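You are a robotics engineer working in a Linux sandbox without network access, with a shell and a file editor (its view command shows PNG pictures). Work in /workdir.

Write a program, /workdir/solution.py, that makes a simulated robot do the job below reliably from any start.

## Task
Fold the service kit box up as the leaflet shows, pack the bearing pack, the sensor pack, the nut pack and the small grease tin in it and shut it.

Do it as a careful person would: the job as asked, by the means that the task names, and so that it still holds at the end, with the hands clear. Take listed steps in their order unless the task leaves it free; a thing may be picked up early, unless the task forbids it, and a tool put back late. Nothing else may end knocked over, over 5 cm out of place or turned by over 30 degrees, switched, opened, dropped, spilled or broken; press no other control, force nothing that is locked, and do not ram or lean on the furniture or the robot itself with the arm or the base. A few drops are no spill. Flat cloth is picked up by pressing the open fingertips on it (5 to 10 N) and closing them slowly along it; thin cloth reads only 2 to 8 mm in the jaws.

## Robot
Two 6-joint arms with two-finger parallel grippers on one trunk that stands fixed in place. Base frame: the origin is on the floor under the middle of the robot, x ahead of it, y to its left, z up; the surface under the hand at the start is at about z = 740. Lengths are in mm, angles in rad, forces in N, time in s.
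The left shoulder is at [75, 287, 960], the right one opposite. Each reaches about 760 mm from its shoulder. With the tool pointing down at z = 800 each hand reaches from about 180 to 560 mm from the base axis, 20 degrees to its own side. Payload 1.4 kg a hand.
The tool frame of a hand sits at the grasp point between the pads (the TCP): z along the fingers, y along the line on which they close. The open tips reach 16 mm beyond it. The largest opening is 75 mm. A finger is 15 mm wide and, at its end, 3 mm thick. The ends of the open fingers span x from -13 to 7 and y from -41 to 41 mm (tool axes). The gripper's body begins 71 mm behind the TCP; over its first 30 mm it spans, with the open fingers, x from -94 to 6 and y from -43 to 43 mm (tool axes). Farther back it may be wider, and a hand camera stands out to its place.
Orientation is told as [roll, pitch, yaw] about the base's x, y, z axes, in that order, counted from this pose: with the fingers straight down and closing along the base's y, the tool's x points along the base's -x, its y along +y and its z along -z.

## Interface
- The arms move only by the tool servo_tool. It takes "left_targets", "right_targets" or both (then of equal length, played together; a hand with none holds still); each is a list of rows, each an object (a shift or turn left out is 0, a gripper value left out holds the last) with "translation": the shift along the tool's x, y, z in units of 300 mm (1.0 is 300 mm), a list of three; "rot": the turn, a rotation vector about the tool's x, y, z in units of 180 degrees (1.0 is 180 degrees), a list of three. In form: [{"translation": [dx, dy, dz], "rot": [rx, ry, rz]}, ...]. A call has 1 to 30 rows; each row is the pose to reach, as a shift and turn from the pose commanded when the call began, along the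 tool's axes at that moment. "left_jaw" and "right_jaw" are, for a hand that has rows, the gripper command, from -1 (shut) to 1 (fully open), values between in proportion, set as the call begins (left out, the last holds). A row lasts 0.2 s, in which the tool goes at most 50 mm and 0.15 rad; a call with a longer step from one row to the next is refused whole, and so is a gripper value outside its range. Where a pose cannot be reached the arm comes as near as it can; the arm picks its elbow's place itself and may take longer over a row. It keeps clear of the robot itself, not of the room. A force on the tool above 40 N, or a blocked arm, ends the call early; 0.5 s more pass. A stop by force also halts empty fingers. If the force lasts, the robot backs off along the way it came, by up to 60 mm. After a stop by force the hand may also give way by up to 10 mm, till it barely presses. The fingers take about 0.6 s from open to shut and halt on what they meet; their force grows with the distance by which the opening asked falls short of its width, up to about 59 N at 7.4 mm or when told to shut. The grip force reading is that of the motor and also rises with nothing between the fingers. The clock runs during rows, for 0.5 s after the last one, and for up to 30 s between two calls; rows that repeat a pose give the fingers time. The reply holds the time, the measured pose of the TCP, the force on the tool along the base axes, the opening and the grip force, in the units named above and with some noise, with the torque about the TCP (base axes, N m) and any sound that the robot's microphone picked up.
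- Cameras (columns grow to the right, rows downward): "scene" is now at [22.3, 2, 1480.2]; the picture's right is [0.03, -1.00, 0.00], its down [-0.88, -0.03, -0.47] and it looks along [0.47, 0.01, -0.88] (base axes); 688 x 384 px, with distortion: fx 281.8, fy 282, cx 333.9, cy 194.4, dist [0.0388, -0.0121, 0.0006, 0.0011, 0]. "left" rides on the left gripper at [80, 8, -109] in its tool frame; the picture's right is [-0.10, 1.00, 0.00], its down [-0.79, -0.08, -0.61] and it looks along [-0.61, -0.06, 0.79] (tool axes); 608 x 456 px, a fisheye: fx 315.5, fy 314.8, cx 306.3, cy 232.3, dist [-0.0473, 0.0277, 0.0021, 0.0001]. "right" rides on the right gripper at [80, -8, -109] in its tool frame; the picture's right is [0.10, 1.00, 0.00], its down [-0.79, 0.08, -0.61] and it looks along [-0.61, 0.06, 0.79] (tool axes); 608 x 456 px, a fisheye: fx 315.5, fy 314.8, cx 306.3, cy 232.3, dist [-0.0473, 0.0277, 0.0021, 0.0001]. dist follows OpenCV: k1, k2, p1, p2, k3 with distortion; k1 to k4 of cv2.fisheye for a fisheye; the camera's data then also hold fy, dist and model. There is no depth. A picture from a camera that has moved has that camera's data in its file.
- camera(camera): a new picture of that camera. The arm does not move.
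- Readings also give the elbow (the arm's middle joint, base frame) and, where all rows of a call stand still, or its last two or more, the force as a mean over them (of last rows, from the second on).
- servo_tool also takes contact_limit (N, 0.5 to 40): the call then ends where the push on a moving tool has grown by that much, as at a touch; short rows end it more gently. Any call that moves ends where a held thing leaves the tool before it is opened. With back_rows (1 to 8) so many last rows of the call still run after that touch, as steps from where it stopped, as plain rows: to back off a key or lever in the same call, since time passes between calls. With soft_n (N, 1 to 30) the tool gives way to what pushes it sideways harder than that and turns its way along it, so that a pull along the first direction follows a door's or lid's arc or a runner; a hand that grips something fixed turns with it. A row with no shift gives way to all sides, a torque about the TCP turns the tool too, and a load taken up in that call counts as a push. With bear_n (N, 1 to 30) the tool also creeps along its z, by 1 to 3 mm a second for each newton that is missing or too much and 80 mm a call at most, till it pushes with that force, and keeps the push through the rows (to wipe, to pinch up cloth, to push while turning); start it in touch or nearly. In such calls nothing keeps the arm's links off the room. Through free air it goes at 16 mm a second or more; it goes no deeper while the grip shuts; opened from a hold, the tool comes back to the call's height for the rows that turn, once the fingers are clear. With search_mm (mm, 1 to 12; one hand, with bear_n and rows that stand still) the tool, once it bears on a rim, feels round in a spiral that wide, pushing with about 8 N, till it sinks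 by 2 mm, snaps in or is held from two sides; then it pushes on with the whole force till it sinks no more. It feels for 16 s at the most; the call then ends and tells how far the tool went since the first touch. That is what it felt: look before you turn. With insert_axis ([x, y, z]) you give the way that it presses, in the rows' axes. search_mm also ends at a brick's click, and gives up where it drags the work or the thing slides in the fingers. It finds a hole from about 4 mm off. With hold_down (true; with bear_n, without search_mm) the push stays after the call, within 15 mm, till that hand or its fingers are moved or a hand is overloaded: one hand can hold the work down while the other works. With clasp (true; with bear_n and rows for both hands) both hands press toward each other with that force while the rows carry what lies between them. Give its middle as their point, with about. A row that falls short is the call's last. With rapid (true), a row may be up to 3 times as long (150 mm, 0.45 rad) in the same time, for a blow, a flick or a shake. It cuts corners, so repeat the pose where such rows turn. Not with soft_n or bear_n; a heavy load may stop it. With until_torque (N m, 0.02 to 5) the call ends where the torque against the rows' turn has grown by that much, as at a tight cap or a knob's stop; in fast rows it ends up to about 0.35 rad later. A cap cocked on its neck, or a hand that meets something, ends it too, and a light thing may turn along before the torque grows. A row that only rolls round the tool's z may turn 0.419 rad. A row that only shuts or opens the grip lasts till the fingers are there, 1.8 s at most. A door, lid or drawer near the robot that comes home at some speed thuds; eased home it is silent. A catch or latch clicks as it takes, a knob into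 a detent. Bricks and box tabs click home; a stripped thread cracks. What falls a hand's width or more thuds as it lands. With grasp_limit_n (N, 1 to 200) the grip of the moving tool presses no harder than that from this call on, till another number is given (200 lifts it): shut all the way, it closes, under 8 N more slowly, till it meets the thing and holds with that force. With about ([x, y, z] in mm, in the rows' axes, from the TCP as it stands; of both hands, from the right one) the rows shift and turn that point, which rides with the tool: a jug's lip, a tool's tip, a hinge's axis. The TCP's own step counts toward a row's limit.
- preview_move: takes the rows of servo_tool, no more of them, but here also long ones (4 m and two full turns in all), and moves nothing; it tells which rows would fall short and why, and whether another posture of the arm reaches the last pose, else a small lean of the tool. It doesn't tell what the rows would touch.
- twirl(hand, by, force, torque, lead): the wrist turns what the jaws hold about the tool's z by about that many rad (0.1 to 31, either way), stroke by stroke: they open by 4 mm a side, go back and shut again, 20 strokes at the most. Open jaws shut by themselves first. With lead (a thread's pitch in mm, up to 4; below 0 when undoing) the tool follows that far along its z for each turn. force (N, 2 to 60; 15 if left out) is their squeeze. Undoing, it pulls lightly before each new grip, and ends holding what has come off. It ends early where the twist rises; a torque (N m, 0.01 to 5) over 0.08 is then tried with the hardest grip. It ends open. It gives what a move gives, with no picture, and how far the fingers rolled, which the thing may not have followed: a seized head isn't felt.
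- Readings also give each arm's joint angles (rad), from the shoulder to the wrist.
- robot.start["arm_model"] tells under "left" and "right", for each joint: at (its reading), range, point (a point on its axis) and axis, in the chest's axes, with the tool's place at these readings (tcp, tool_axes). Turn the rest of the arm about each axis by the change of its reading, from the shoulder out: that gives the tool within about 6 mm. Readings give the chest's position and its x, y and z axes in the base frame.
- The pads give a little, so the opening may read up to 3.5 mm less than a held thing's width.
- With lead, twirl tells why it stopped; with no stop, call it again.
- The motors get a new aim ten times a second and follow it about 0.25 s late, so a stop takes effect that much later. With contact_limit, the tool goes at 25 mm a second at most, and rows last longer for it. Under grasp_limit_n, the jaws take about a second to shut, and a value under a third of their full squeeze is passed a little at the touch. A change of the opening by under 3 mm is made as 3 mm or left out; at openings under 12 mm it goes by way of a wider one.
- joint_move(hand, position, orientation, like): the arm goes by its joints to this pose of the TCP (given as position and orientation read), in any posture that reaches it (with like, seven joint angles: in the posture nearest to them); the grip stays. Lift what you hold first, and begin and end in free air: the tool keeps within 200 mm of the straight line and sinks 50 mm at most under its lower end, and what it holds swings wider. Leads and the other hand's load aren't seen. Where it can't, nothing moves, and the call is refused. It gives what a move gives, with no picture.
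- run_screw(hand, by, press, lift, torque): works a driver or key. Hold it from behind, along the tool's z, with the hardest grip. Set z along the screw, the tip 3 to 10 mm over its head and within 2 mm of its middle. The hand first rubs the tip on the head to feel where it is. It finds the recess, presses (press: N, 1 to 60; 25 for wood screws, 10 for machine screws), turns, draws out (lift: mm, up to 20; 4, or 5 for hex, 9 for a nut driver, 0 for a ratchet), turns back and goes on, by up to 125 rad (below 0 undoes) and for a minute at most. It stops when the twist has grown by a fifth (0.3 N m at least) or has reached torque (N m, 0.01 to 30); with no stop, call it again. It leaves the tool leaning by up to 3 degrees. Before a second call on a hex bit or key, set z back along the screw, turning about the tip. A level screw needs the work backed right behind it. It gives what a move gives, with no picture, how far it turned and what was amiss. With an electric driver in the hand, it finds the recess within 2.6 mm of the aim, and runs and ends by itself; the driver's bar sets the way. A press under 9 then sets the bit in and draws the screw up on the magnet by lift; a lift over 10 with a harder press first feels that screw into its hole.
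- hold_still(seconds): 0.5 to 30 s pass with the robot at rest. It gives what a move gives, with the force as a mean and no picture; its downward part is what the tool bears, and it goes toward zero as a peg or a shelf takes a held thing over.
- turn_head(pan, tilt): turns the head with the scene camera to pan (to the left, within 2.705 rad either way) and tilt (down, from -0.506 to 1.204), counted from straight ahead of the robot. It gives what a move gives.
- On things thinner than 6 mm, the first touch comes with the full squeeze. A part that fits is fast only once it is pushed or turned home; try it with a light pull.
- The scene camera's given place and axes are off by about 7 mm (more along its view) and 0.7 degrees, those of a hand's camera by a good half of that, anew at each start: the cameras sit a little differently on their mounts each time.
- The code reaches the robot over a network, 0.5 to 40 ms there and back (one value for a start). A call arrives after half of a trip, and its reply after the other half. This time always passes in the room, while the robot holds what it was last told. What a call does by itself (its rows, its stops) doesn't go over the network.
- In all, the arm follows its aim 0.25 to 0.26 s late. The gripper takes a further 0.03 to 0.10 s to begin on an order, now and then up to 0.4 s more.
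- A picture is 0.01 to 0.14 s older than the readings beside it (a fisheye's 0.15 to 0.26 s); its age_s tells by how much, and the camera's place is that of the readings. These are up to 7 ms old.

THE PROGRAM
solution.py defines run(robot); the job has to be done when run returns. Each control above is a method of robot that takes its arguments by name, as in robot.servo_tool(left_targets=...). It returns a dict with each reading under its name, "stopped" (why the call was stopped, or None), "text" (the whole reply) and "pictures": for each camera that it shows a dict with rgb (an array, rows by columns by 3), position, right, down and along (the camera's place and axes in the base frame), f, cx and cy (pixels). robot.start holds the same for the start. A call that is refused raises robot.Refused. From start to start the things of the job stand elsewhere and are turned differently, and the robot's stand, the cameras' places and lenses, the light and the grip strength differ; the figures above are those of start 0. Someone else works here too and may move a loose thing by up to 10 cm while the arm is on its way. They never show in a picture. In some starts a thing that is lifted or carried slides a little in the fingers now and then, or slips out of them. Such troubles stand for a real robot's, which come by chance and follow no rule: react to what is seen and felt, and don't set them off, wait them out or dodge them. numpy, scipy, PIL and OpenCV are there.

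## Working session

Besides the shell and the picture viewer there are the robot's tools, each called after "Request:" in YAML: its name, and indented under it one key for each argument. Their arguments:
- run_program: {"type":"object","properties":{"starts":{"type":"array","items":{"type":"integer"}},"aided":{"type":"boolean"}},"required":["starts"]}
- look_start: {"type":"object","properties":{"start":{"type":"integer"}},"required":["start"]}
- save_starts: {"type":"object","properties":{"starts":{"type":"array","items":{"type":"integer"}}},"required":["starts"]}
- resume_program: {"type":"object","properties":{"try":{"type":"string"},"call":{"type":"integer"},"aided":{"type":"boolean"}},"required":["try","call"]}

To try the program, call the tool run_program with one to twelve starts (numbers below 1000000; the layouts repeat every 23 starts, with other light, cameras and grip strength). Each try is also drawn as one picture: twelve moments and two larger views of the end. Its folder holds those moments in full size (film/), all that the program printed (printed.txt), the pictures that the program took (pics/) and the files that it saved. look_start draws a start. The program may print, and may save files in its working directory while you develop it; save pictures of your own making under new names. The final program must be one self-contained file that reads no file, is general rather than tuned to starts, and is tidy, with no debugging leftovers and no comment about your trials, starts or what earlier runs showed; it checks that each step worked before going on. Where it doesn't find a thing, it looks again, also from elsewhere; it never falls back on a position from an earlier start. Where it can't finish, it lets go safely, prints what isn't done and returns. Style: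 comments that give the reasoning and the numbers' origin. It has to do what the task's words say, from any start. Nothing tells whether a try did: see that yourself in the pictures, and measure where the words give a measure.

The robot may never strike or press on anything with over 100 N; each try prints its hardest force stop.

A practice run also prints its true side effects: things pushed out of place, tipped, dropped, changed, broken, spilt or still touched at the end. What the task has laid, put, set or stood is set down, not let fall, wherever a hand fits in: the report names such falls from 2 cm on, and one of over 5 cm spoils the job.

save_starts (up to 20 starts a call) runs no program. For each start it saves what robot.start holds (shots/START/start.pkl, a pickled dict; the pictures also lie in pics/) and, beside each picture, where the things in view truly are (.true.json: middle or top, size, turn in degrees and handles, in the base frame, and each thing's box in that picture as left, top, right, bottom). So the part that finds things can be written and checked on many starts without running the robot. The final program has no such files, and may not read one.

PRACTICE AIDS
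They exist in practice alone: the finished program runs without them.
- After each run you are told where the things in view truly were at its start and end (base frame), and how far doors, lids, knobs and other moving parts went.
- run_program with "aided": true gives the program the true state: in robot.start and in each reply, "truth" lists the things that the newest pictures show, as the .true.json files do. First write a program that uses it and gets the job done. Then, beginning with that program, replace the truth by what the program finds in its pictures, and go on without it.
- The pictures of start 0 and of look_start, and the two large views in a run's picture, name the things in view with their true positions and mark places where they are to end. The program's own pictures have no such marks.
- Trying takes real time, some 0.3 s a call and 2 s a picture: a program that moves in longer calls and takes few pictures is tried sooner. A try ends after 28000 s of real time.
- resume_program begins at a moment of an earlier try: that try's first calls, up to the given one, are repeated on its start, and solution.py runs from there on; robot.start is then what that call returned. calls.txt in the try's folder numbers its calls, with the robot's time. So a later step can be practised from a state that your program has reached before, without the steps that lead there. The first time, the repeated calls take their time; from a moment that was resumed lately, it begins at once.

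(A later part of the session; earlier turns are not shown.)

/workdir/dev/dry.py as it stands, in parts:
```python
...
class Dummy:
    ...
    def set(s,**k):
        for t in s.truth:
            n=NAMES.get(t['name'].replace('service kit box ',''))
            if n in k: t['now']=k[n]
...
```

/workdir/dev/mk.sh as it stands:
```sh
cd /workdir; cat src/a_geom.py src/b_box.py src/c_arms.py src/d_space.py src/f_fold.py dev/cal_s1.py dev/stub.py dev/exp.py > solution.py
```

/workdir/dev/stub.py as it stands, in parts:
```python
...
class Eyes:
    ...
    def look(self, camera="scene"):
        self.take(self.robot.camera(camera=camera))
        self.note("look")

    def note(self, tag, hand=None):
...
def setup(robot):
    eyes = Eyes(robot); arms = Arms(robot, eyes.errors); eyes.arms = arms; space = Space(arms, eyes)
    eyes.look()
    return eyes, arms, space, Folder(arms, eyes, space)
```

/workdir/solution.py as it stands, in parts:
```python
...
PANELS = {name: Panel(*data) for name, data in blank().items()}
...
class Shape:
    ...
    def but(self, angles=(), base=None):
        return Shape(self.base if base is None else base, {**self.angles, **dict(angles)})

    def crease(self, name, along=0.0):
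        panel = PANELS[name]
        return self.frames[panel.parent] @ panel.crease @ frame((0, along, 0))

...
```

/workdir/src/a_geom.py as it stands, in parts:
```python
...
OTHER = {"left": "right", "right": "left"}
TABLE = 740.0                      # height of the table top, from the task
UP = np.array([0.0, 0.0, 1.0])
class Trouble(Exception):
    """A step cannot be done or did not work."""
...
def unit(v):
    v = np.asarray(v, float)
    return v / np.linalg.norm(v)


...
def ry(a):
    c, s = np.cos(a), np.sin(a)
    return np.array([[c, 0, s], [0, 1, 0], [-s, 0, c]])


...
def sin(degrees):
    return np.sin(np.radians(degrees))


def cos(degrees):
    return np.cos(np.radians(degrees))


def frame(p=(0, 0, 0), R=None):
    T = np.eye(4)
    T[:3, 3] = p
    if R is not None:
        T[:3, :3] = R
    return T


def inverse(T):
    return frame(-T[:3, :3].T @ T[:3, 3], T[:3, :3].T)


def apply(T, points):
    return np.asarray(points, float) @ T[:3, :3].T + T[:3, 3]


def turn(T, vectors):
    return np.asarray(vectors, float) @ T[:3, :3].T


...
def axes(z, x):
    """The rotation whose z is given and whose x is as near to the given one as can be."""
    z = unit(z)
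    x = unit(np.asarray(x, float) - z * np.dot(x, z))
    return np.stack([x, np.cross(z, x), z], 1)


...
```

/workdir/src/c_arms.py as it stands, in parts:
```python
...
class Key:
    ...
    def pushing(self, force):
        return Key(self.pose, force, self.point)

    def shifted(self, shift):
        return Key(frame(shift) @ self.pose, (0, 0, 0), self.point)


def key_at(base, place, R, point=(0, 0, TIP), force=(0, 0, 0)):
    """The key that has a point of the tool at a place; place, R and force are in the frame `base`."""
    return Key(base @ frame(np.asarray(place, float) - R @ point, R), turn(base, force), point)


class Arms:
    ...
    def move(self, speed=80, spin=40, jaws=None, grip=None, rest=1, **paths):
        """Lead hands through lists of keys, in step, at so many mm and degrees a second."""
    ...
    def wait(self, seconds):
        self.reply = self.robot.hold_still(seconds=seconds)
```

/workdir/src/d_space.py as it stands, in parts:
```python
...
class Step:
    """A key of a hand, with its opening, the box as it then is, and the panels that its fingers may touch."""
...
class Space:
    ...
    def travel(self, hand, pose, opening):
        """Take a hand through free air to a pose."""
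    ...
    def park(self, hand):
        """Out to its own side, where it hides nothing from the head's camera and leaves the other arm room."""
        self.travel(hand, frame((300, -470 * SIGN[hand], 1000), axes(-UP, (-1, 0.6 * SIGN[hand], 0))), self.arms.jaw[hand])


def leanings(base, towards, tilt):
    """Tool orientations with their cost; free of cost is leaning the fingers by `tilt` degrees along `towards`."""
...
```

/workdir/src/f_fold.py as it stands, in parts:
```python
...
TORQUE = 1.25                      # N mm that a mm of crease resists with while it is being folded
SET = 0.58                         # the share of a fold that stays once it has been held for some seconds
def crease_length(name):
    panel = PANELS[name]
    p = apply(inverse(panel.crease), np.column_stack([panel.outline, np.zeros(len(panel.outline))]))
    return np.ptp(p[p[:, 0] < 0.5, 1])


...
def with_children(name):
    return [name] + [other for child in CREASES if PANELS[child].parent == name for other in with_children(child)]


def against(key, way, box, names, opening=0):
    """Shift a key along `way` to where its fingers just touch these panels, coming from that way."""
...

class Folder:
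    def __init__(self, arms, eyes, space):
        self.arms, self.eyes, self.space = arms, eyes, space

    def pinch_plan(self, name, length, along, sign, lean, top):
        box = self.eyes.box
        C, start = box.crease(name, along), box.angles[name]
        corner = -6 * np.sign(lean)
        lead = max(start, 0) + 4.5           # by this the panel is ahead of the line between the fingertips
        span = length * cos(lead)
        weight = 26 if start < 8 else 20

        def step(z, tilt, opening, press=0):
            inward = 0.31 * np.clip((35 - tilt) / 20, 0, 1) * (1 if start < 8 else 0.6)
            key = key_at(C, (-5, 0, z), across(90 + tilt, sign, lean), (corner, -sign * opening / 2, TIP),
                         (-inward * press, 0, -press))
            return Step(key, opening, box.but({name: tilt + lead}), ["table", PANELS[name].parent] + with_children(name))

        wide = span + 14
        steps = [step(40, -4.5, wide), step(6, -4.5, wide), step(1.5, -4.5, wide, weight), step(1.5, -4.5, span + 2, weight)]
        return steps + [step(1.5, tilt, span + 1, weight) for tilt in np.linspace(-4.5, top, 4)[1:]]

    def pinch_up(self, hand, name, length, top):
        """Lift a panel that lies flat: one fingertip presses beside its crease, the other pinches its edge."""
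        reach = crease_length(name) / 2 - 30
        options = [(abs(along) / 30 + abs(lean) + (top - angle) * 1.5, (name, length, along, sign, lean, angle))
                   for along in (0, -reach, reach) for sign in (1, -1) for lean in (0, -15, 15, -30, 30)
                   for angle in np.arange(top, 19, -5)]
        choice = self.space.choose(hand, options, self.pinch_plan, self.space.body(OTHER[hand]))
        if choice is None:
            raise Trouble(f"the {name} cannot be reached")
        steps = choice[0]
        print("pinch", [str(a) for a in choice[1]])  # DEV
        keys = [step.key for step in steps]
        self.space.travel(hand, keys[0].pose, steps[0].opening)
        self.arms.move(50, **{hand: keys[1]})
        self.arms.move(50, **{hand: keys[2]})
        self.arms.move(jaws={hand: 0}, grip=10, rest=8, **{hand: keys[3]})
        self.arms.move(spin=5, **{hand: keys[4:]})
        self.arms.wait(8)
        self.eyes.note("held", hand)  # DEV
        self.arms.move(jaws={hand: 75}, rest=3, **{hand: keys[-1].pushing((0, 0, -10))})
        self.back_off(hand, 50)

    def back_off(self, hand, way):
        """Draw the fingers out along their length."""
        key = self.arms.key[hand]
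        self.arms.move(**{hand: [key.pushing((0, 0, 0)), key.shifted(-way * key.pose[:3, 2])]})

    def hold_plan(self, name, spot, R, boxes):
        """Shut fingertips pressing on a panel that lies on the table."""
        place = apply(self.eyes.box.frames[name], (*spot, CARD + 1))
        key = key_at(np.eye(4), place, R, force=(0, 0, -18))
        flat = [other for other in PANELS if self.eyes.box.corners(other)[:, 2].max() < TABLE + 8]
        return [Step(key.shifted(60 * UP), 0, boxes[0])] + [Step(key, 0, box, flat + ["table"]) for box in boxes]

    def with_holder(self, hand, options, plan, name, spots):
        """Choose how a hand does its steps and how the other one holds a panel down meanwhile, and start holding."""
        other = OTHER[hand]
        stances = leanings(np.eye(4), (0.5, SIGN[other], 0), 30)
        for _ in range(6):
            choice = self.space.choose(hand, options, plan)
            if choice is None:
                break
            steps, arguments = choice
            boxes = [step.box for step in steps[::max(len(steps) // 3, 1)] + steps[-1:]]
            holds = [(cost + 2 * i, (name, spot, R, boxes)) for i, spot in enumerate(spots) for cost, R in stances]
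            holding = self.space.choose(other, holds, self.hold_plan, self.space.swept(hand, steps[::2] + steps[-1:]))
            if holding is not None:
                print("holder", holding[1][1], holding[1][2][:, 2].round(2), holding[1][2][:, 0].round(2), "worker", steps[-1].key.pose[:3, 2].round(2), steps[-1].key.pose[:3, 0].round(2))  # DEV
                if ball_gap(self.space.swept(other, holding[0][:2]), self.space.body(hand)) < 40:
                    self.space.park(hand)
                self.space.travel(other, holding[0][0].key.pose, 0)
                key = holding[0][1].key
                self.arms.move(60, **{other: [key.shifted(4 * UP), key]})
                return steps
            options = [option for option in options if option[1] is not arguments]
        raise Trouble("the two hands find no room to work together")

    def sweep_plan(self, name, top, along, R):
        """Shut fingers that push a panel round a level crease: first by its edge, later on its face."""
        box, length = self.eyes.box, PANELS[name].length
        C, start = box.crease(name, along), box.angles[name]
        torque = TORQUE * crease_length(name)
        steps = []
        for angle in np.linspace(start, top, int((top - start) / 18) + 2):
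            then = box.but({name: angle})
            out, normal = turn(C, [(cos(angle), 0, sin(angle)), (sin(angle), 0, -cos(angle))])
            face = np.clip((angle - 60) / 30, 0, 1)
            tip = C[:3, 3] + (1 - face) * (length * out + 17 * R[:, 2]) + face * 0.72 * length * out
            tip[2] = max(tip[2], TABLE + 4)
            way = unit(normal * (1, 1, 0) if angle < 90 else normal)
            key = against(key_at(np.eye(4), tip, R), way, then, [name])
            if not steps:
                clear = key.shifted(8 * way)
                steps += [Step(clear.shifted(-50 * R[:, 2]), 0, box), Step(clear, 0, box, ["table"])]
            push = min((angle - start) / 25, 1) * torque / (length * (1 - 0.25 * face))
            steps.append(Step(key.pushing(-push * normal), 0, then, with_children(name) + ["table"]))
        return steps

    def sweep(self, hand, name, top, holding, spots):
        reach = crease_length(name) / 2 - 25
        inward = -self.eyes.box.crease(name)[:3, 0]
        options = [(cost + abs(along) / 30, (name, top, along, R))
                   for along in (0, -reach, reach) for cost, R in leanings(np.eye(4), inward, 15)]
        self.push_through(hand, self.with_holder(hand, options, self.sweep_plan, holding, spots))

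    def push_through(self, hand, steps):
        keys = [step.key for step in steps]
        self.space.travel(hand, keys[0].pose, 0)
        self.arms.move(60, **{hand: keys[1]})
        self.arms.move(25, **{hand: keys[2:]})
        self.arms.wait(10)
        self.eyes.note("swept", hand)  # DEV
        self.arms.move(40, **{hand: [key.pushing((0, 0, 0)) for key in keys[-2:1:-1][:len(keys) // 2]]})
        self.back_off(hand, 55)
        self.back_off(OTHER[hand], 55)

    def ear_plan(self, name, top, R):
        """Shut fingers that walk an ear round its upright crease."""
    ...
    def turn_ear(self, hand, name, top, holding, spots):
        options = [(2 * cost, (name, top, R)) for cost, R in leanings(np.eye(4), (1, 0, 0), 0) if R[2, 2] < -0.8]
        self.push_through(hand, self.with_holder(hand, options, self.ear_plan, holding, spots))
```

```bash
cd /workdir/src; python - <<'E'
s=open('f_fold.py').read()
s=s.replace('''        def step(z, tilt, opening, press=0):
            inward = 0.31 * np.clip((35 - tilt) / 20, 0, 1) * (1 if start < 8 else 0.6)
''','''        def step(z, tilt, opening, press=0, inward=0.0):
            inward *= np.clip((35 - tilt) / 20, 0, 1) * (1 if start < 8 else 0.6)
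''')
s=s.replace('''        steps = [step(40, -4.5, wide), step(6, -4.5, wide), step(1.5, -4.5, wide, weight), step(1.5, -4.5, span + 2, weight)]
        return steps + [step(1.5, tilt, span + 1, weight) for tilt in np.linspace(-4.5, top, 4)[1:]]
''','''        steps = [step(40, -4.5, wide), step(7, -4.5, wide), step(0, -4.5, wide, 1), step(0, -4.5, wide, weight),
                 step(0, -4.5, wide, weight, 0.31), step(0, -4.5, span + 2, weight, 0.31)]
        return steps + [step(0, tilt, span + 1, weight, 0.31) for tilt in np.linspace(-4.5, top, 4)[1:]]
''')
s=s.replace('''        self.arms.move(50, **{hand: keys[2]})
        self.arms.move(jaws={hand: 0}, grip=10, rest=8, **{hand: keys[3]})
        self.arms.move(spin=5, **{hand: keys[4:]})
''','''        self.arms.move(12, **{hand: keys[2:5]})
        self.arms.move(jaws={hand: 0}, grip=11, rest=8, **{hand: keys[5]})
        self.arms.move(spin=5, **{hand: keys[6:]})
''')
s=s.replace("way = unit(normal * (1, 1, 0) if angle < 90 else normal)","way = C[:3, 0] if angle < 90 else normal")
s=s.replace("self.arms.move(60, **{other: [key.shifted(4 * UP), key]})","self.arms.move(60, **{other: [key.shifted(6 * UP), key.shifted(2 * UP), key.shifted(-2 * UP), key]})")
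s=s.replace('''    def back_off(self''','''    def lift(self, hand, name, length, least=13):
        for _ in range(5):
            if sum(self.eyes.box.angles[other] for other in ([name] if name != "top" else [name, "inner"])) >= least:
                return
            self.pinch_up(hand, name, length, 38)
            self.eyes.look()
        raise Trouble(f"the {name} does not come up")

    def back_off(self''')
open('f_fold.py','w').write(s)
E
cd ../dev; cat > exp.py <<'E'
def run(robot):
    eyes, arms, space, f = setup(robot)
    for s in "+":
        f.lift("left", "side" + s, 51.4)
        f.sweep("left", "side" + s, 130, "floor", [(0, -50), (0, -100)]); eyes.look()
    for s in "-+":
        f.turn_ear("left", "back ear" + s, 150, "floor", [(0, -50), (0, -100)]); eyes.look()
    for s in "-+":
        f.turn_ear("right", "front ear" + s, 145, "floor", [(0, 30), (0, 160)]); eyes.look()
E
sh mk.sh
```

```text
(no output)
```

Request:
resume_program:
  try: "035_start1"
  call: 22
  aided: true

```text
start 1: the program crashed; ended at 192 s after 32 calls; force stops 0; side effects: none; picture: runs/037_start1/film.png
truly, at the start (base frame, mm): service kit box middle [389.0, 69.0, 741.0], turned -3.0 degrees; bearing pack middle [422.0, -259.0, 749.0], turned 171.0 degrees; service kit box inside top [389.0, 71.0, 743.0], turned -3.0 degrees; sensor pack middle [522.0, -142.0, 749.0], turned 13.0 degrees; nut pack middle [259.0, -225.0, 749.0], turned 166.0 degrees; small grease tin middle [281.0, -153.0, 749.0], turned -7.0 degrees; service kit box left side middle [272.0, 75.0, 741.0], turned to 0.0 degrees (shut 90.0, open 0.0); service kit box left front ear middle [267.0, -28.0, 741.0], turned to -0.0 degrees (shut 90.0, open 0.0);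 service kit box left back ear middle [277.0, 176.0, 741.0], turned to 0.0 degrees (shut 90.0, open 0.0); service kit box front wall middle [384.0, -33.0, 741.0], turned to -0.0 degrees (shut 90.0, open 0.0); service kit box wall top middle [383.0, -62.0, 741.0], turned to -0.0 degrees (shut 90.0, open 0.0); service kit box back wall middle [394.0, 171.0, 741.0], turned to -0.0 degrees (shut 90.0, open 0.0); service kit box inner wall middle [382.0, -90.0, 741.0], turned to -0.0 degrees (shut 90.0, open 0.0); service kit box left lid wing middle [292.0, 276.0, 741.0], turned to 0.0 degrees (shut 90.0, open 0.0); service kit box right side middle [506.0, 64.0, 741.0], turned to 0.0 degrees (shut 90.0, open 0.0); service kit box right front ear middle [501.0, -39.0, 741.0], turned to -0.0 degrees (shut 90.0, open 0.0)
truly, at the end (base frame, mm): service kit box middle [391.0, 67.0, 742.0], turned -3.0 degrees; bearing pack middle [422.0, -259.0, 749.0], turned 171.0 degrees; service kit box inside top [391.0, 69.0, 743.0], turned -3.0 degrees; sensor pack middle [522.0, -142.0, 749.0], turned 13.0 degrees; nut pack middle [259.0, -225.0, 749.0], turned 166.0 degrees; small grease tin middle [281.0, -153.0, 749.0], turned -7.0 degrees; service kit box wall top middle [386.0, -64.0, 742.0], turned to 0.2 degrees (shut 90.0, open 0.0); service kit box inner wall middle [384.0, -92.0, 742.0], turned to -0.0 degrees (shut 90.0, open 0.0); service kit box left back ear middle [302.0, 173.0, 767.0], turned to 2.8 degrees (shut 90.0, open 0.0); service kit box front wall middle [387.0, -35.0, 742.0], turned to 0.0 degrees (shut 90.0, open 0.0); service kit box left front ear middle [291.0, -31.0, 767.0], turned to -1.2 degrees (shut 90.0, open 0.0); service kit box left lid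 wing middle [294.0, 274.0, 742.0], turned to 0.0 degrees (shut 90.0, open 0.0); service kit box back wall middle [396.0, 169.0, 742.0], turned to -0.1 degrees (shut 90.0, open 0.0); service kit box left side middle [296.0, 72.0, 767.0], turned to 80.7 degrees (shut 90.0, open 0.0); service kit box right front ear middle [502.0, -40.0, 750.0], turned to 1.1 degrees (shut 90.0, open 0.0); service kit box lid middle [400.0, 266.0, 741.0], turned to 0.1 degrees (shut 90.0, open 0.0)
truly, parts that move: service kit box left side turns from 90 (shut) to 0 (open) degrees: 0 at the start, 0 to 117.6 on the way, 80.7 at the end; service kit box left front ear turns from 90 (shut) to 0 (open) degrees: -0 at the start, -1.3 to -0 on the way, -1.2 at the end; service kit box left back ear turns from 90 (shut) to 0 (open) degrees: 0 at the start, -1.2 to 3.5 on the way, 2.8 at the end; service kit box front wall turns from 90 (shut) to 0 (open) degrees: -0 at the start, -0 to 0.1 on the way, 0 at the end; service kit box wall top turns from 90 (shut) to 0 (open) degrees: -0 at the start, -0 to 0.2 on the way, 0.2 at the end; service kit box back wall turns from 90 (shut) to 0 (open) degrees: -0 at the start, -0.1 to 0.1 on the way, -0.1 at the end; service kit box inner wall turns from 90 (shut) to 0 (open) degrees: -0 at the start, -0 to -0 on the way, -0 at the end; service kit box left lid wing turns from 90 (shut) to 0 (open) degrees: 0 at the start, 0 to 0 on the way, 0 at the end
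look t=76 box [393.0, 68.0, 742.0] -3.0 0 | s-=81
pinch ['side+', '51.4', '43.2', '-1', '0', '38']
held t=109 box [391.0, 68.0, 741.0] -2.0 0 | s-=80 s+=40 | l [78.3 45.7 -5. ] want [86.5 43.2  1.5] rot [ 0.3  2.3 -0.4] F [ 2.3  1.  22.8] w 46.6 10.5
look t=113 box [391.0, 68.0, 742.0] -2.0 0 | s-=80 s+=19
holder (0, -100) [ 0.2  0.4 -0.9] [-0.8  0.7  0.1] worker [ 0.1 -0.2 -1. ] [-0.7 -0.7  0.1]
swept t=148 box [391.0, 68.0, 741.0] -2.0 0 | s-=80 s+=19 | l [36.5  7.9 19.3] want [71.9  0.  33.4] rot [ 2.3  7.6 -1.6] F [ 0.6 -0.7 -0.6] w 0.0 19.0
look t=155 box [391.0, 68.0, 742.0] -2.0 0 | s-=80 s+=19
holder (0, -100) [ 0.2  0.4 -0.9] [-0.8  0.7  0.1] worker [ 0.1 -0.2 -1. ] [ 0.   1.  -0.2]
swept t=184 box [391.0, 67.0, 741.0] -2.0 0 | s-=108 s+=19 be-=4 | l [-86.8  52.   21.7] want [-63.1  40.4  26. ] rot [2.3 5.1 0.5] F [-2.5  1.2  1.3] w 0.0 19.2
look t=192 box [391.0, 67.0, 742.0] -3.0 0 | s-=81 s+=19 be-=3
Traceback (most recent call last):
  File "solution.py", line 869, in run
    f.turn_ear("left", "back ear" + s, 150, "floor", [(0, -50), (0, -100)]); eyes.look()
    ~~~~~~~~~~^^^^^^^^^^^^^^^^^^^^^^^^^^^^^^^^^^^^^^^^^^^^^^^^^^^^^^^^^^^^^
  File "solution.py", line 812, in turn_ear
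    self.push_through(hand, self.with_holder(hand, options, self.ear_plan, holding, spots))
                            ~~~~~~~~~~~~~~~~^^^^^^^^^^^^^^^^^^^^^^^^^^^^^^^^^^^^^^^^^^^^^^
  File "solution.py", line 750, in with_holder
    raise Trouble("the two hands find no room to work together")
<run_path>.Trouble: the two hands find no room to work together
```

```bash
cd /workdir/src; python - <<'E'
s=open('f_fold.py').read()
s=s[:s.index('    def sweep_plan')]+'''    def sweep_plan(self, name, top, along, R):
        """Shut fingers that push a panel round a level crease: first by its edge, later on its face."""
        box, length = self.eyes.box, PANELS[name].length
        C, start = box.crease(name, along), box.angles[name]
        family = with_children(name)
        if name.startswith("side"):
            family, edge = [name], (length, 0)
        else:
            corners = apply(inverse(C), np.vstack([box.corners(other) for other in family]))
            edge = corners[corners[:, 0].argmax(), ::2] @ [[cos(start), -sin(start)], [sin(start), cos(start)]]
        span, ahead = np.hypot(*edge), np.degrees(np.arctan2(edge[1], edge[0]))
        torque = TORQUE * crease_length(name)
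        steps, flank = [], None
        for angle in np.linspace(start, top, int((top - start) / 15) + 2):
            then = box.but({name: angle})
            out, normal = turn(C, [(cos(angle + ahead), 0, sin(angle + ahead)), (sin(angle + ahead), 0, -cos(angle + ahead))])
            face = np.clip((angle - 60) / 30, 0, 1)
            tip = C[:3, 3] + (1 - face) * (span * out + 17 * R[:, 2]) + face * 0.72 * span * out
            tip[2] = max(tip[2], TABLE + 4)
            way = C[:3, 0] if angle < 90 else normal
            key = against(key_at(np.eye(4), tip, R), way, then, family)
            if not steps:
                clear = key.shifted(8 * way)
                steps += [Step(clear.shifted(-50 * R[:, 2]), 0, box), Step(clear, 0, box, ["table"]), Step(key, 0, box, family + ["table"])]
                flank = flank_slope(R, way)
            push = torque / (span * (1 - 0.25 * face))
            # Friction lifts the edge only while the fingers also push toward the crease.
            slant = np.clip(angle + ahead + flank + 15, 28, 90)
            force = -push * normal * (angle > start) - push * cos(slant) / sin(slant) * out * (1 - face)
            steps.append(Step(key.pushing(force), 0, then, with_children(name) + ["table"]))
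        return steps

    def sweep(self, hand, name, top, holding, spots):
        reach = crease_length(name) / 2 - 25
        outward = self.eyes.box.crease(name)[:3, 0]
        options = [(cost + abs(along) / 30 + max(-flank_slope(R, outward), 0), (name, top, along, R))
                   for along in (0, -reach, reach) for cost, R in leanings(np.eye(4), -outward, 15)]
        steps = self.with_holder(hand, options, self.sweep_plan, holding, spots)
        keys = [step.key for step in steps]
        self.space.travel(hand, keys[0].pose, 0)
        self.arms.move(60, **{hand: keys[1]})
        self.arms.move(25, **{hand: keys[2:]})
        self.arms.wait(10)
        self.eyes.note("swept", hand)  # DEV
        self.arms.move(40, **{hand: [key.pushing((0, 0, 0)) for key in keys[-2:1:-1][:len(keys) // 2]]})
        self.back_off(hand, 55)
        self.back_off(OTHER[hand], 55)

    def twist_plan(self, name, top, radius, depth, sign, lean):
        """Fingers that reach down along a steep crease, hold the panel by its faces and turn it."""
        box = self.eyes.box
        parent, start = PANELS[name].parent, box.angles[name]
        down = -np.sign(box.crease(name)[2, 1])

        def step(angle, opening, back=0, shape=box):
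            C = shape.crease(name) @ frame(R=ry(-np.radians(angle)))
            R = axes((0, down, 0), (sign, 0, 0)) @ ry(np.radians(lean))
            key = key_at(C, np.array([radius, down * depth, 0]) - back * R[:, 2], R)
            return Step(key, opening, shape.but({name: angle}), [name] if back == 0 else [])

        upright = box.but({parent: 86}) if parent.startswith("side") else box
        turns = np.linspace(start, top, int((top - start) / 25) + 2)
        rest = min(SET * top, 90)
        return ([step(start, 30, 45), step(start, 30)] + [step(angle, 3, 0, upright) for angle in turns] +
                [step(rest, 3), step(rest, 24), step(rest, 24, 45)])

    def twist(self, hand, name, top, depth, holding, spots):
        length = PANELS[name].length
        options = [(abs(lean) / 2 + 2 * less, (name, top - less, length - 9 - (7 if sign < 0 else 0), depth, sign, lean))
                   for sign in (1, -1) for lean in (0, -12, 12) for less in (0, 8, 16)]
        steps = self.with_holder(hand, options, self.twist_plan, holding, spots)
        keys = [step.key for step in steps]
        self.space.travel(hand, keys[0].pose, steps[0].opening)
        self.arms.move(60, **{hand: keys[1]})
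        self.arms.move(jaws={hand: 0}, grip=30, rest=5, **{hand: keys[2]})
        self.eyes.note("gripped", hand)  # DEV
        self.arms.move(spin=30, **{hand: keys[3:-3]})
        self.arms.wait(12)
        self.eyes.note("twisted", hand)  # DEV
        self.arms.move(spin=35, **{hand: keys[-3]})
        self.arms.move(jaws={hand: steps[-2].opening}, rest=3, **{hand: keys[-2]})
        self.arms.move(**{hand: keys[-1]})
        self.back_off(OTHER[hand], 55)
'''
s=s.replace('''class Folder:''','''def flank_slope(R, outward):
    """By how many degrees the flank of the shut fingers that faces against `outward` looks upward."""
    near, far = (turn(frame(R=R), [(x, y, z) for x in (6, back) for y in (-thick, thick)]) for z, thick, back in ((16, 3, -6), (0, 5.3, -18)))
    run = (far @ outward).min() - (near @ outward).min()
    return np.degrees(np.arctan2(run, 16 * -R[2, 2]))


class Folder:''')
s=s.replace("force=(0, 0, -18))","force=(0, 0, -20))")
open('f_fold.py','w').write(s)
E
cd ../dev; cat > exp.py <<'E'
def run(robot):
    eyes, arms, space, f = setup(robot)
    f.sweep("left", "side+", 130, "floor", [(0, -50), (0, -100)]); eyes.look()
    for s in "-+":
        f.twist("left", "back ear" + s, 150, 4, "floor", [(0, -50), (0, -100)]); eyes.look()
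    for s in "-+":
        f.twist("right", "front ear" + s, 145, 4, "floor", [(0, 30), (0, 160)]); eyes.look()
E
sh mk.sh; cat > t.py <<'E'
from dry import *
d=Dummy();eyes,arms,space,f=setup(d);t=time.time()
d.set(**{'side-':80,'side+':19});eyes.look();space.park("right")
f.sweep("left", "side+", 130, "floor", [(0, -50), (0, -100)]);print(time.time()-t)
d.set(**{'side-':80,'side+':80});eyes.look();space.park("right")
for s in "-+":
    f.twist("left", "back ear" + s, 150, 4,"floor", [(0, -50), (0, -100)]);d.set(**{'back ear'+s:88}); eyes.look();print(time.time()-t)
for s in "-+":
    f.twist("right", "front ear" + s, 145, 4,"floor", [(0, 30), (0, 160)]);d.set(**{'front ear'+s:85}); eyes.look();print(time.time()-t)
E
python t.py | grep -v "t="; grep -n camera ../runs/037_start1/calls.txt
```

```text
holder (0, -100) [ 0.2  0.4 -0.9] [-1.   0.1 -0.2] worker [ 0.1 -0.2 -1. ] [-1.  -0.  -0.1]
2.314237356185913
holder (0, -100) [ 0.2  0.4 -0.9] [-0.8  0.7  0.1] worker [ 0.2 -0.  -1. ] [-1.  -0.  -0.2]
2.525949239730835
holder (0, -100) [ 0.2  0.4 -0.9] [-1.   0.1 -0.2] worker [ 0. -0. -1.] [-1.   0.1 -0. ]
2.7293715476989746
1:1 0.0 s camera
12:12 34.0 s camera
22:22 76.5 s camera
23:23 76.5 s camera
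33:33 113.0 s camera
44:44 155.1 s camera
54:54 191.9 s cameraTraceback (most recent call last):
  File "/workdir/dev/t.py", line 9, in <module>
    f.twist("right", "front ear" + s, 145, 4,"floor", [(0, 30), (0, 160)]);d.set(**{'front ear'+s:85}); eyes.look();print(time.time()-t)
    ~~~~~~~^^^^^^^^^^^^^^^^^^^^^^^^^^^^^^^^^^^^^^^^^^^^^^^^^^^^^^^^^^^^^^^
  File "<string>", line 829, in twist
  File "<string>", line 757, in with_holder
Trouble: the two hands find no room to work together
```

```bash
cd /workdir && ls -la . src dev && wc -l src/*.py dev/*.py && cat dev/mk.sh && cat src/a_geom.py
```

```text
.:
total 88
drwxr-xr-x  8 agent agent  4096 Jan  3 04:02 .
drwxr-xr-x 22 root  root   4096 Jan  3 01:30 ..
drwxr-xr-x  2 agent agent  4096 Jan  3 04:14 dev
-rw-r--r--  1 agent agent  1527 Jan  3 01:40 geo_fit.py
drwxr-xr-x  2 agent agent  4096 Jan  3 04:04 pics
drwxr-xr-x 37 agent agent  4096 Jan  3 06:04 runs
drwxr-xr-x 28 agent agent  4096 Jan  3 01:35 shots
-rw-r--r--  1 agent agent 42275 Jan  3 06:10 solution.py
drwxr-xr-x  2 agent agent  4096 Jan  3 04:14 src
drwxr-xr-x  3 agent agent  4096 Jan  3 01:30 start0
-rw-r--r--  1 agent agent   912 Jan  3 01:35 summ.py
-rw-r--r--  1 agent agent  1424 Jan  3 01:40 truth_pose.json

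dev:
total 26260
drwxr-xr-x 2 agent agent     4096 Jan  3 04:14 .
drwxr-xr-x 8 agent agent     4096 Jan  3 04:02 ..
-rw-r--r-- 1 agent agent     1306 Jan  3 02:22 body.py
-rw-r--r-- 1 agent agent 26797060 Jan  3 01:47 cal1.pkl
-rw-r--r-- 1 agent agent      311 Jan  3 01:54 cal_s1.py
-rw-r--r-- 1 agent agent     1350 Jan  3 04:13 dry.py
-rw-r--r-- 1 agent agent      359 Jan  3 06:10 exp.py
-rw-r--r-- 1 agent agent     2114 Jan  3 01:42 exp_cal.py
-rw-r--r-- 1 agent agent     3348 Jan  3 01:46 fit0.py
-rw-r--r-- 1 agent agent     2002 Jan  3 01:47 fit1.py
-rw-r--r-- 1 agent agent     1479 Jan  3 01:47 fit2.py
-rw-r--r-- 1 agent agent      759 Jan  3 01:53 fit3.py
-rw-r--r-- 1 agent agent      286 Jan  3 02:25 kfit.py
-rw-r--r-- 1 agent agent     2789 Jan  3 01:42 kin.py
-rw-r--r-- 1 agent agent     1307 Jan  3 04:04 lay.py
-rw-r--r-- 1 agent agent      138 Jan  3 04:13 mk.sh
-rw-r--r-- 1 agent agent      264 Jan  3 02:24 off.py
-rw-r--r-- 1 agent agent     5956 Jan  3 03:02 rig.py
-rw-r--r-- 1 agent agent     2492 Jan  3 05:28 stub.py
-rw-r--r-- 1 agent agent      585 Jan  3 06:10 t.py
-rw-r--r-- 1 agent agent     2786 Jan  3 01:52 tips.py
-rw-r--r-- 1 agent agent     1747 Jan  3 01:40 util.py

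src:
total 56
drwxr-xr-x 2 agent agent  4096 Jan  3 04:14 .
drwxr-xr-x 8 agent agent  4096 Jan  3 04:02 ..
-rw-r--r-- 1 agent agent  9238 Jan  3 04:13 a_geom.py
-rw-r--r-- 1 agent agent  4385 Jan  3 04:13 b_box.py
-rw-r--r-- 1 agent agent  6559 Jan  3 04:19 c_arms.py
-rw-r--r-- 1 agent agent  7184 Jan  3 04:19 d_space.py
-rw-r--r-- 1 agent agent 11747 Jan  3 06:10 f_fold.py
  270 src/a_geom.py
   95 src/b_box.py
  122 src/c_arms.py
  141 src/d_space.py
  213 src/f_fold.py
   21 dev/body.py
    1 dev/cal_s1.py
   22 dev/dry.py
    7 dev/exp.py
   39 dev/exp_cal.py
   55 dev/fit0.py
   32 dev/fit1.py
   25 dev/fit2.py
   12 dev/fit3.py
    7 dev/kfit.py
   69 dev/kin.py
   23 dev/lay.py
    4 dev/off.py
   92 dev/rig.py
   49 dev/stub.py
    9 dev/t.py
   45 dev/tips.py
   32 dev/util.py
 1385 total
cd /workdir; cat src/a_geom.py src/b_box.py src/c_arms.py src/d_space.py src/f_fold.py dev/cal_s1.py dev/stub.py dev/exp.py > solution.py
import numpy as np
import cv2
from scipy.spatial.transform import Rotation

HANDS = ("left", "right")
OTHER = {"left": "right", "right": "left"}
TABLE = 740.0                      # height of the table top, from the task
UP = np.array([0.0, 0.0, 1.0])


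class Trouble(Exception):
    """A step cannot be done or did not work."""


# ---------------------------------------------------------------- frames
# Poses are 4 x 4 matrices; lengths are in mm, and angles in the job's steps are in degrees.

def unit(v):
    v = np.asarray(v, float)
    return v / np.linalg.norm(v)


def rotation(vector):
    return cv2.Rodrigues(np.asarray(vector, float))[0]


def rotvec(R):
    return Rotation.from_matrix(R).as_rotvec()


def rx(a):
    c, s = np.cos(a), np.sin(a)
    return np.array([[1, 0, 0], [0, c, -s], [0, s, c]])


def ry(a):
    c, s = np.cos(a), np.sin(a)
    return np.array([[c, 0, s], [0, 1, 0], [-s, 0, c]])


def rz(a):
    c, s = np.cos(a), np.sin(a)
    return np.array([[c, -s, 0], [s, c, 0], [0, 0, 1]])


def sin(degrees):
    return np.sin(np.radians(degrees))


def cos(degrees):
    return np.cos(np.radians(degrees))


def frame(p=(0, 0, 0), R=None):
    T = np.eye(4)
    T[:3, 3] = p
    if R is not None:
        T[:3, :3] = R
    return T


def inverse(T):
    return frame(-T[:3, :3].T @ T[:3, 3], T[:3, :3].T)


def apply(T, points):
    return np.asarray(points, float) @ T[:3, :3].T + T[:3, 3]


def turn(T, vectors):
    return np.asarray(vectors, float) @ T[:3, :3].T


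def separation(A, B):
    """Distance (mm) and angle (rad) between two poses."""
    trace = np.sum(A[:3, :3] * B[:3, :3])
    return np.linalg.norm(A[:3, 3] - B[:3, 3]), np.arccos(np.clip((trace - 1) / 2, -1, 1))


def blend(A, B, s, about=(0, 0, 0)):
    """The pose at the fraction s from A to B; the point `about` of the tool goes straight."""
    R = A[:3, :3] @ rotation(s * rotvec(A[:3, :3].T @ B[:3, :3]))
    return frame((1 - s) * apply(A, about) + s * apply(B, about) - R @ about, R)


def axes(z, x):
    """The rotation whose z is given and whose x is as near to the given one as can be."""
    z = unit(z)
    x = unit(np.asarray(x, float) - z * np.dot(x, z))
    return np.stack([x, np.cross(z, x), z], 1)


def raised(T, height):
    return frame((0, 0, height)) @ T


def on_table(x, y, yaw):
    return frame((x, y, TABLE), rz(yaw))


# ---------------------------------------------------------------- the arms
# Link lengths and joint ranges are those of robot.start["arm_model"], without its locked third joint.

DOWN = np.diag([-1.0, 1.0, -1.0])
SIGN = {"left": -1.0, "right": 1.0}
Q_LOW = np.array([-2.583, -1.536, 0.5, -1.536, 0.035, -2.059])       # the elbow is kept from stretching
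Q_HIGH = np.array([3.019, 2.059, 3.054, 1.536, 3.107, 2.059])
TOOL = np.array([[0.0, 0, 1], [0, 1, 0], [-1, 0, 0]])
TIP = 16.0                         # the fingertips reach this far beyond the TCP


def shoulder(hand):
    return np.array([60, -300 * SIGN[hand], 960.0])


def links(hand, q):
    s = SIGN[hand]
    T1 = frame(shoulder(hand), rz(s * q[0]))
    T2 = T1 @ frame((20, 0, 0), ry(q[1]))
    T3 = T2 @ frame((0, 0, 264), ry(q[2] - np.pi / 2))
    T4 = T3 @ frame((245, 0, 60), ry(q[3]))
    T5 = T4 @ frame((73.9, 0, 0), rz(-s * (q[4] - np.pi / 2)))
    T6 = T5 @ frame((0, 0, 0), rx(s * q[5]))
    return T1, T2, T3, T4, T5, T6, T6 @ frame((166.4, 0, -44), TOOL)


def forward(hand, q):
    return links(hand, q)[-1]


def joint_room(q):
    return min((q - Q_LOW).min(), (Q_HIGH - q).min())


def solve(hand, T):
    """Joint angles for a tool pose, and the room left to the nearest limit (below 0: out of reach)."""
    s = SIGN[hand]
    R = T[:3, :3]
    w = T[:3, 3] - 166.4 * R[:, 2] - 44 * R[:, 0] - shoulder(hand)
    pan = np.arctan2(w[1], w[0])
    M = rz(-pan) @ R @ TOOL.T
    swing = np.arcsin(np.clip(M[1, 0], -1, 1))
    pitch = np.arctan2(-M[2, 0], M[0, 0])
    roll = np.arctan2(-M[1, 2], M[1, 1])
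    r, z = np.hypot(w[0], w[1]) - 20 - 73.9 * np.cos(pitch), w[2] + 73.9 * np.sin(pitch)
    forearm, span = np.hypot(245, 60), np.hypot(r, z)
    bend = np.arccos(np.clip((span ** 2 - 264 ** 2 - forearm ** 2) / (2 * 264 * forearm), -1, 1))
    lift = np.arctan2(r, z) - np.arctan2(forearm * np.sin(bend), 264 + forearm * np.cos(bend))
    elbow = bend + np.arctan2(60, 245)
    wrist = (pitch - lift - elbow + 1.5 * np.pi) % (2 * np.pi) - np.pi
    q = np.array([s * pan, lift, elbow, wrist, np.pi / 2 - s * swing, s * roll])
    return q, joint_room(q) - max(span - 264 - forearm, 0) / 100


def joint_axes(hand, L):
    s = SIGN[hand]
    return np.array([s * L[0][:3, 2], L[1][:3, 1], L[2][:3, 1], L[3][:3, 1], -s * L[4][:3, 2], s * L[5][:3, 0]])


def joint_torques(hand, q, force, point):
    """Torques (N m) with which the joints exert this force at a point of the tool."""
    L = links(hand, q)
    arms = apply(L[6], point) - np.array([T[:3, 3] for T in L[:6]])
    return np.cross(joint_axes(hand, L), arms) @ force / 1000


def gravity_torques(hand, q):
    """Rough torques of the arm's own weight; only their pattern matters, their scale is fitted."""
    L = links(hand, q)
    A = joint_axes(hand, L)
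    torques, moment, total = np.zeros(6), np.zeros(3), 0.0
    for j, centre, mass in ((5, (70, 0, 0), 0.9), (4, (0, 0, 0), 0.0), (3, (40, 0, 0), 0.5),
                            (2, (120, 0, 50), 1.0), (1, (0, 0, 130), 1.2)):
        moment = moment + mass * apply(L[j], centre)
        total += mass
        lever = moment - total * L[j][:3, 3]
        torques[j] = 9.81e-3 * (A[j, 1] * lever[0] - A[j, 0] * lever[1])
    return torques


def nudge(x):
    """A small motion: mm, and turns as mm at a lever of 200 mm."""
    return frame(x[:3], rotation(np.asarray(x[3:6]) / 200))


def bending(hand, q, errors):
    """What the joints truly add to the motors' angles: offsets, and sag under the arm's weight."""
    return (errors[:6] + gravity_torques(hand, q) * errors[6:12]) / 100


def misplacement(hand, errors):
    S = frame(shoulder(hand))
    return S @ nudge(errors[12:18]) @ inverse(S)


def true_pose(hand, q, errors):
    """Where the tool is when the motors read q."""
    return misplacement(hand, errors) @ forward(hand, q + bending(hand, q, errors))


def motor_angles(hand, pose, errors):
    """Motor angles that truly bring the tool to this pose, and the room to their limits."""
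    bent, room = solve(hand, inverse(misplacement(hand, errors)) @ pose)
    if room < -0.1:
        return bent, room
    q = bent - bending(hand, bent - bending(hand, bent, errors), errors)
    return q, min(room + 0.1, joint_room(q))


def read_pose(reply, hand):
    return frame(reply[hand + "_position"], Rotation.from_euler("xyz", reply[hand + "_orientation"]).as_matrix() @ DOWN)


# ---------------------------------------------------------------- the arms' bulk, as balls (x, y, z, radius)

def string(a, b, radius, count):
    return [(*p, radius) for p in np.linspace(a, b, count)]


def finger_balls():
    """One finger with its pad at y = 0: a wedge, measured in the hand cameras' pictures."""
    balls = []
    for z, thick, back in ((14.5, 3, -6), (7, 4, -12), (0, 5.3, -18), (-8, 7, -23), (-16, 9, -29), (-28, 14.5, -37),
                           (-42, 20, -47), (-56, 25, -66)):
        r = thick / 2
        balls += string((6 - r, r, z), (back + r, r, z), r, 3 if z > 5 else 4)
    return np.array(balls)


FINGER = finger_balls()
WRIST = np.array(string((0, -12, 0), (0, 12, 0), 33, 2) + string((20, 0, 30), (74, 0, 58), 31, 3))
FOREARM = np.array(string((0, 0, 0), (50, 0, 55), 42, 3) + string((80, 0, 60), (235, 0, 60), 33, 7))
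UPPER_ARM = np.array(string((0, 0, 40), (0, 0, 240), 42, 6))
_hand_balls = {}


def hand_balls(hand, opening):
    """Fingers first, then the gripper's body, its motor and the camera on its stalk."""
    key = hand, round(opening)
    if key not in _hand_balls:
        finger = FINGER + (0, key[1] / 2, 0, 0)
        half, y = max(50, key[1] / 2 + 28) - 12, -8 * SIGN[hand]
        rest = [b for x in (-82, -57, -31, -5) for b in string((x, -half, -76), (x, half, -76), 12.5, 6)]
        rest += string((-44, 0, -105), (-44, 0, -180), 31, 4)
        rest += string((-10, y, -112), (65, y, -114), 10, 5) + [(88, y, -119, 24)]
        _hand_balls[key] = np.vstack([finger, finger * (1, -1, 1, 1), rest])
    return _hand_balls[key]


def place_balls(T, balls):
    return np.column_stack([apply(T, balls[:, :3]), balls[:, 3]])


def arm_balls(hand, q, opening, tool=None):
    L = links(hand, q)
    return np.vstack([place_balls(L[6] if tool is None else tool, hand_balls(hand, opening)),
                      place_balls(L[3], WRIST), place_balls(L[2], FOREARM), place_balls(L[1], UPPER_ARM)])


def ball_gap(A, B):
    a, b = A[:, :3], B[:, :3]
    squares = (a * a).sum(1)[:, None] + (b * b).sum(1) - 2 * a @ b.T
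    return (np.sqrt(np.maximum(squares, 0)) - A[:, 3, None] - B[:, 3]).min()


def trunk_gap(balls):
    """Gap to the plate that the arms stand on: it ends at x = 168, between z = 873 and 893."""
    balls = balls[:-len(UPPER_ARM)]
    d = np.column_stack([balls[:, 0] - 168, abs(balls[:, 2] - 883) - 10])
    return (np.linalg.norm(np.maximum(d, 0), axis=1) + np.minimum(d.max(1), 0) - balls[:, 3]).min()
```

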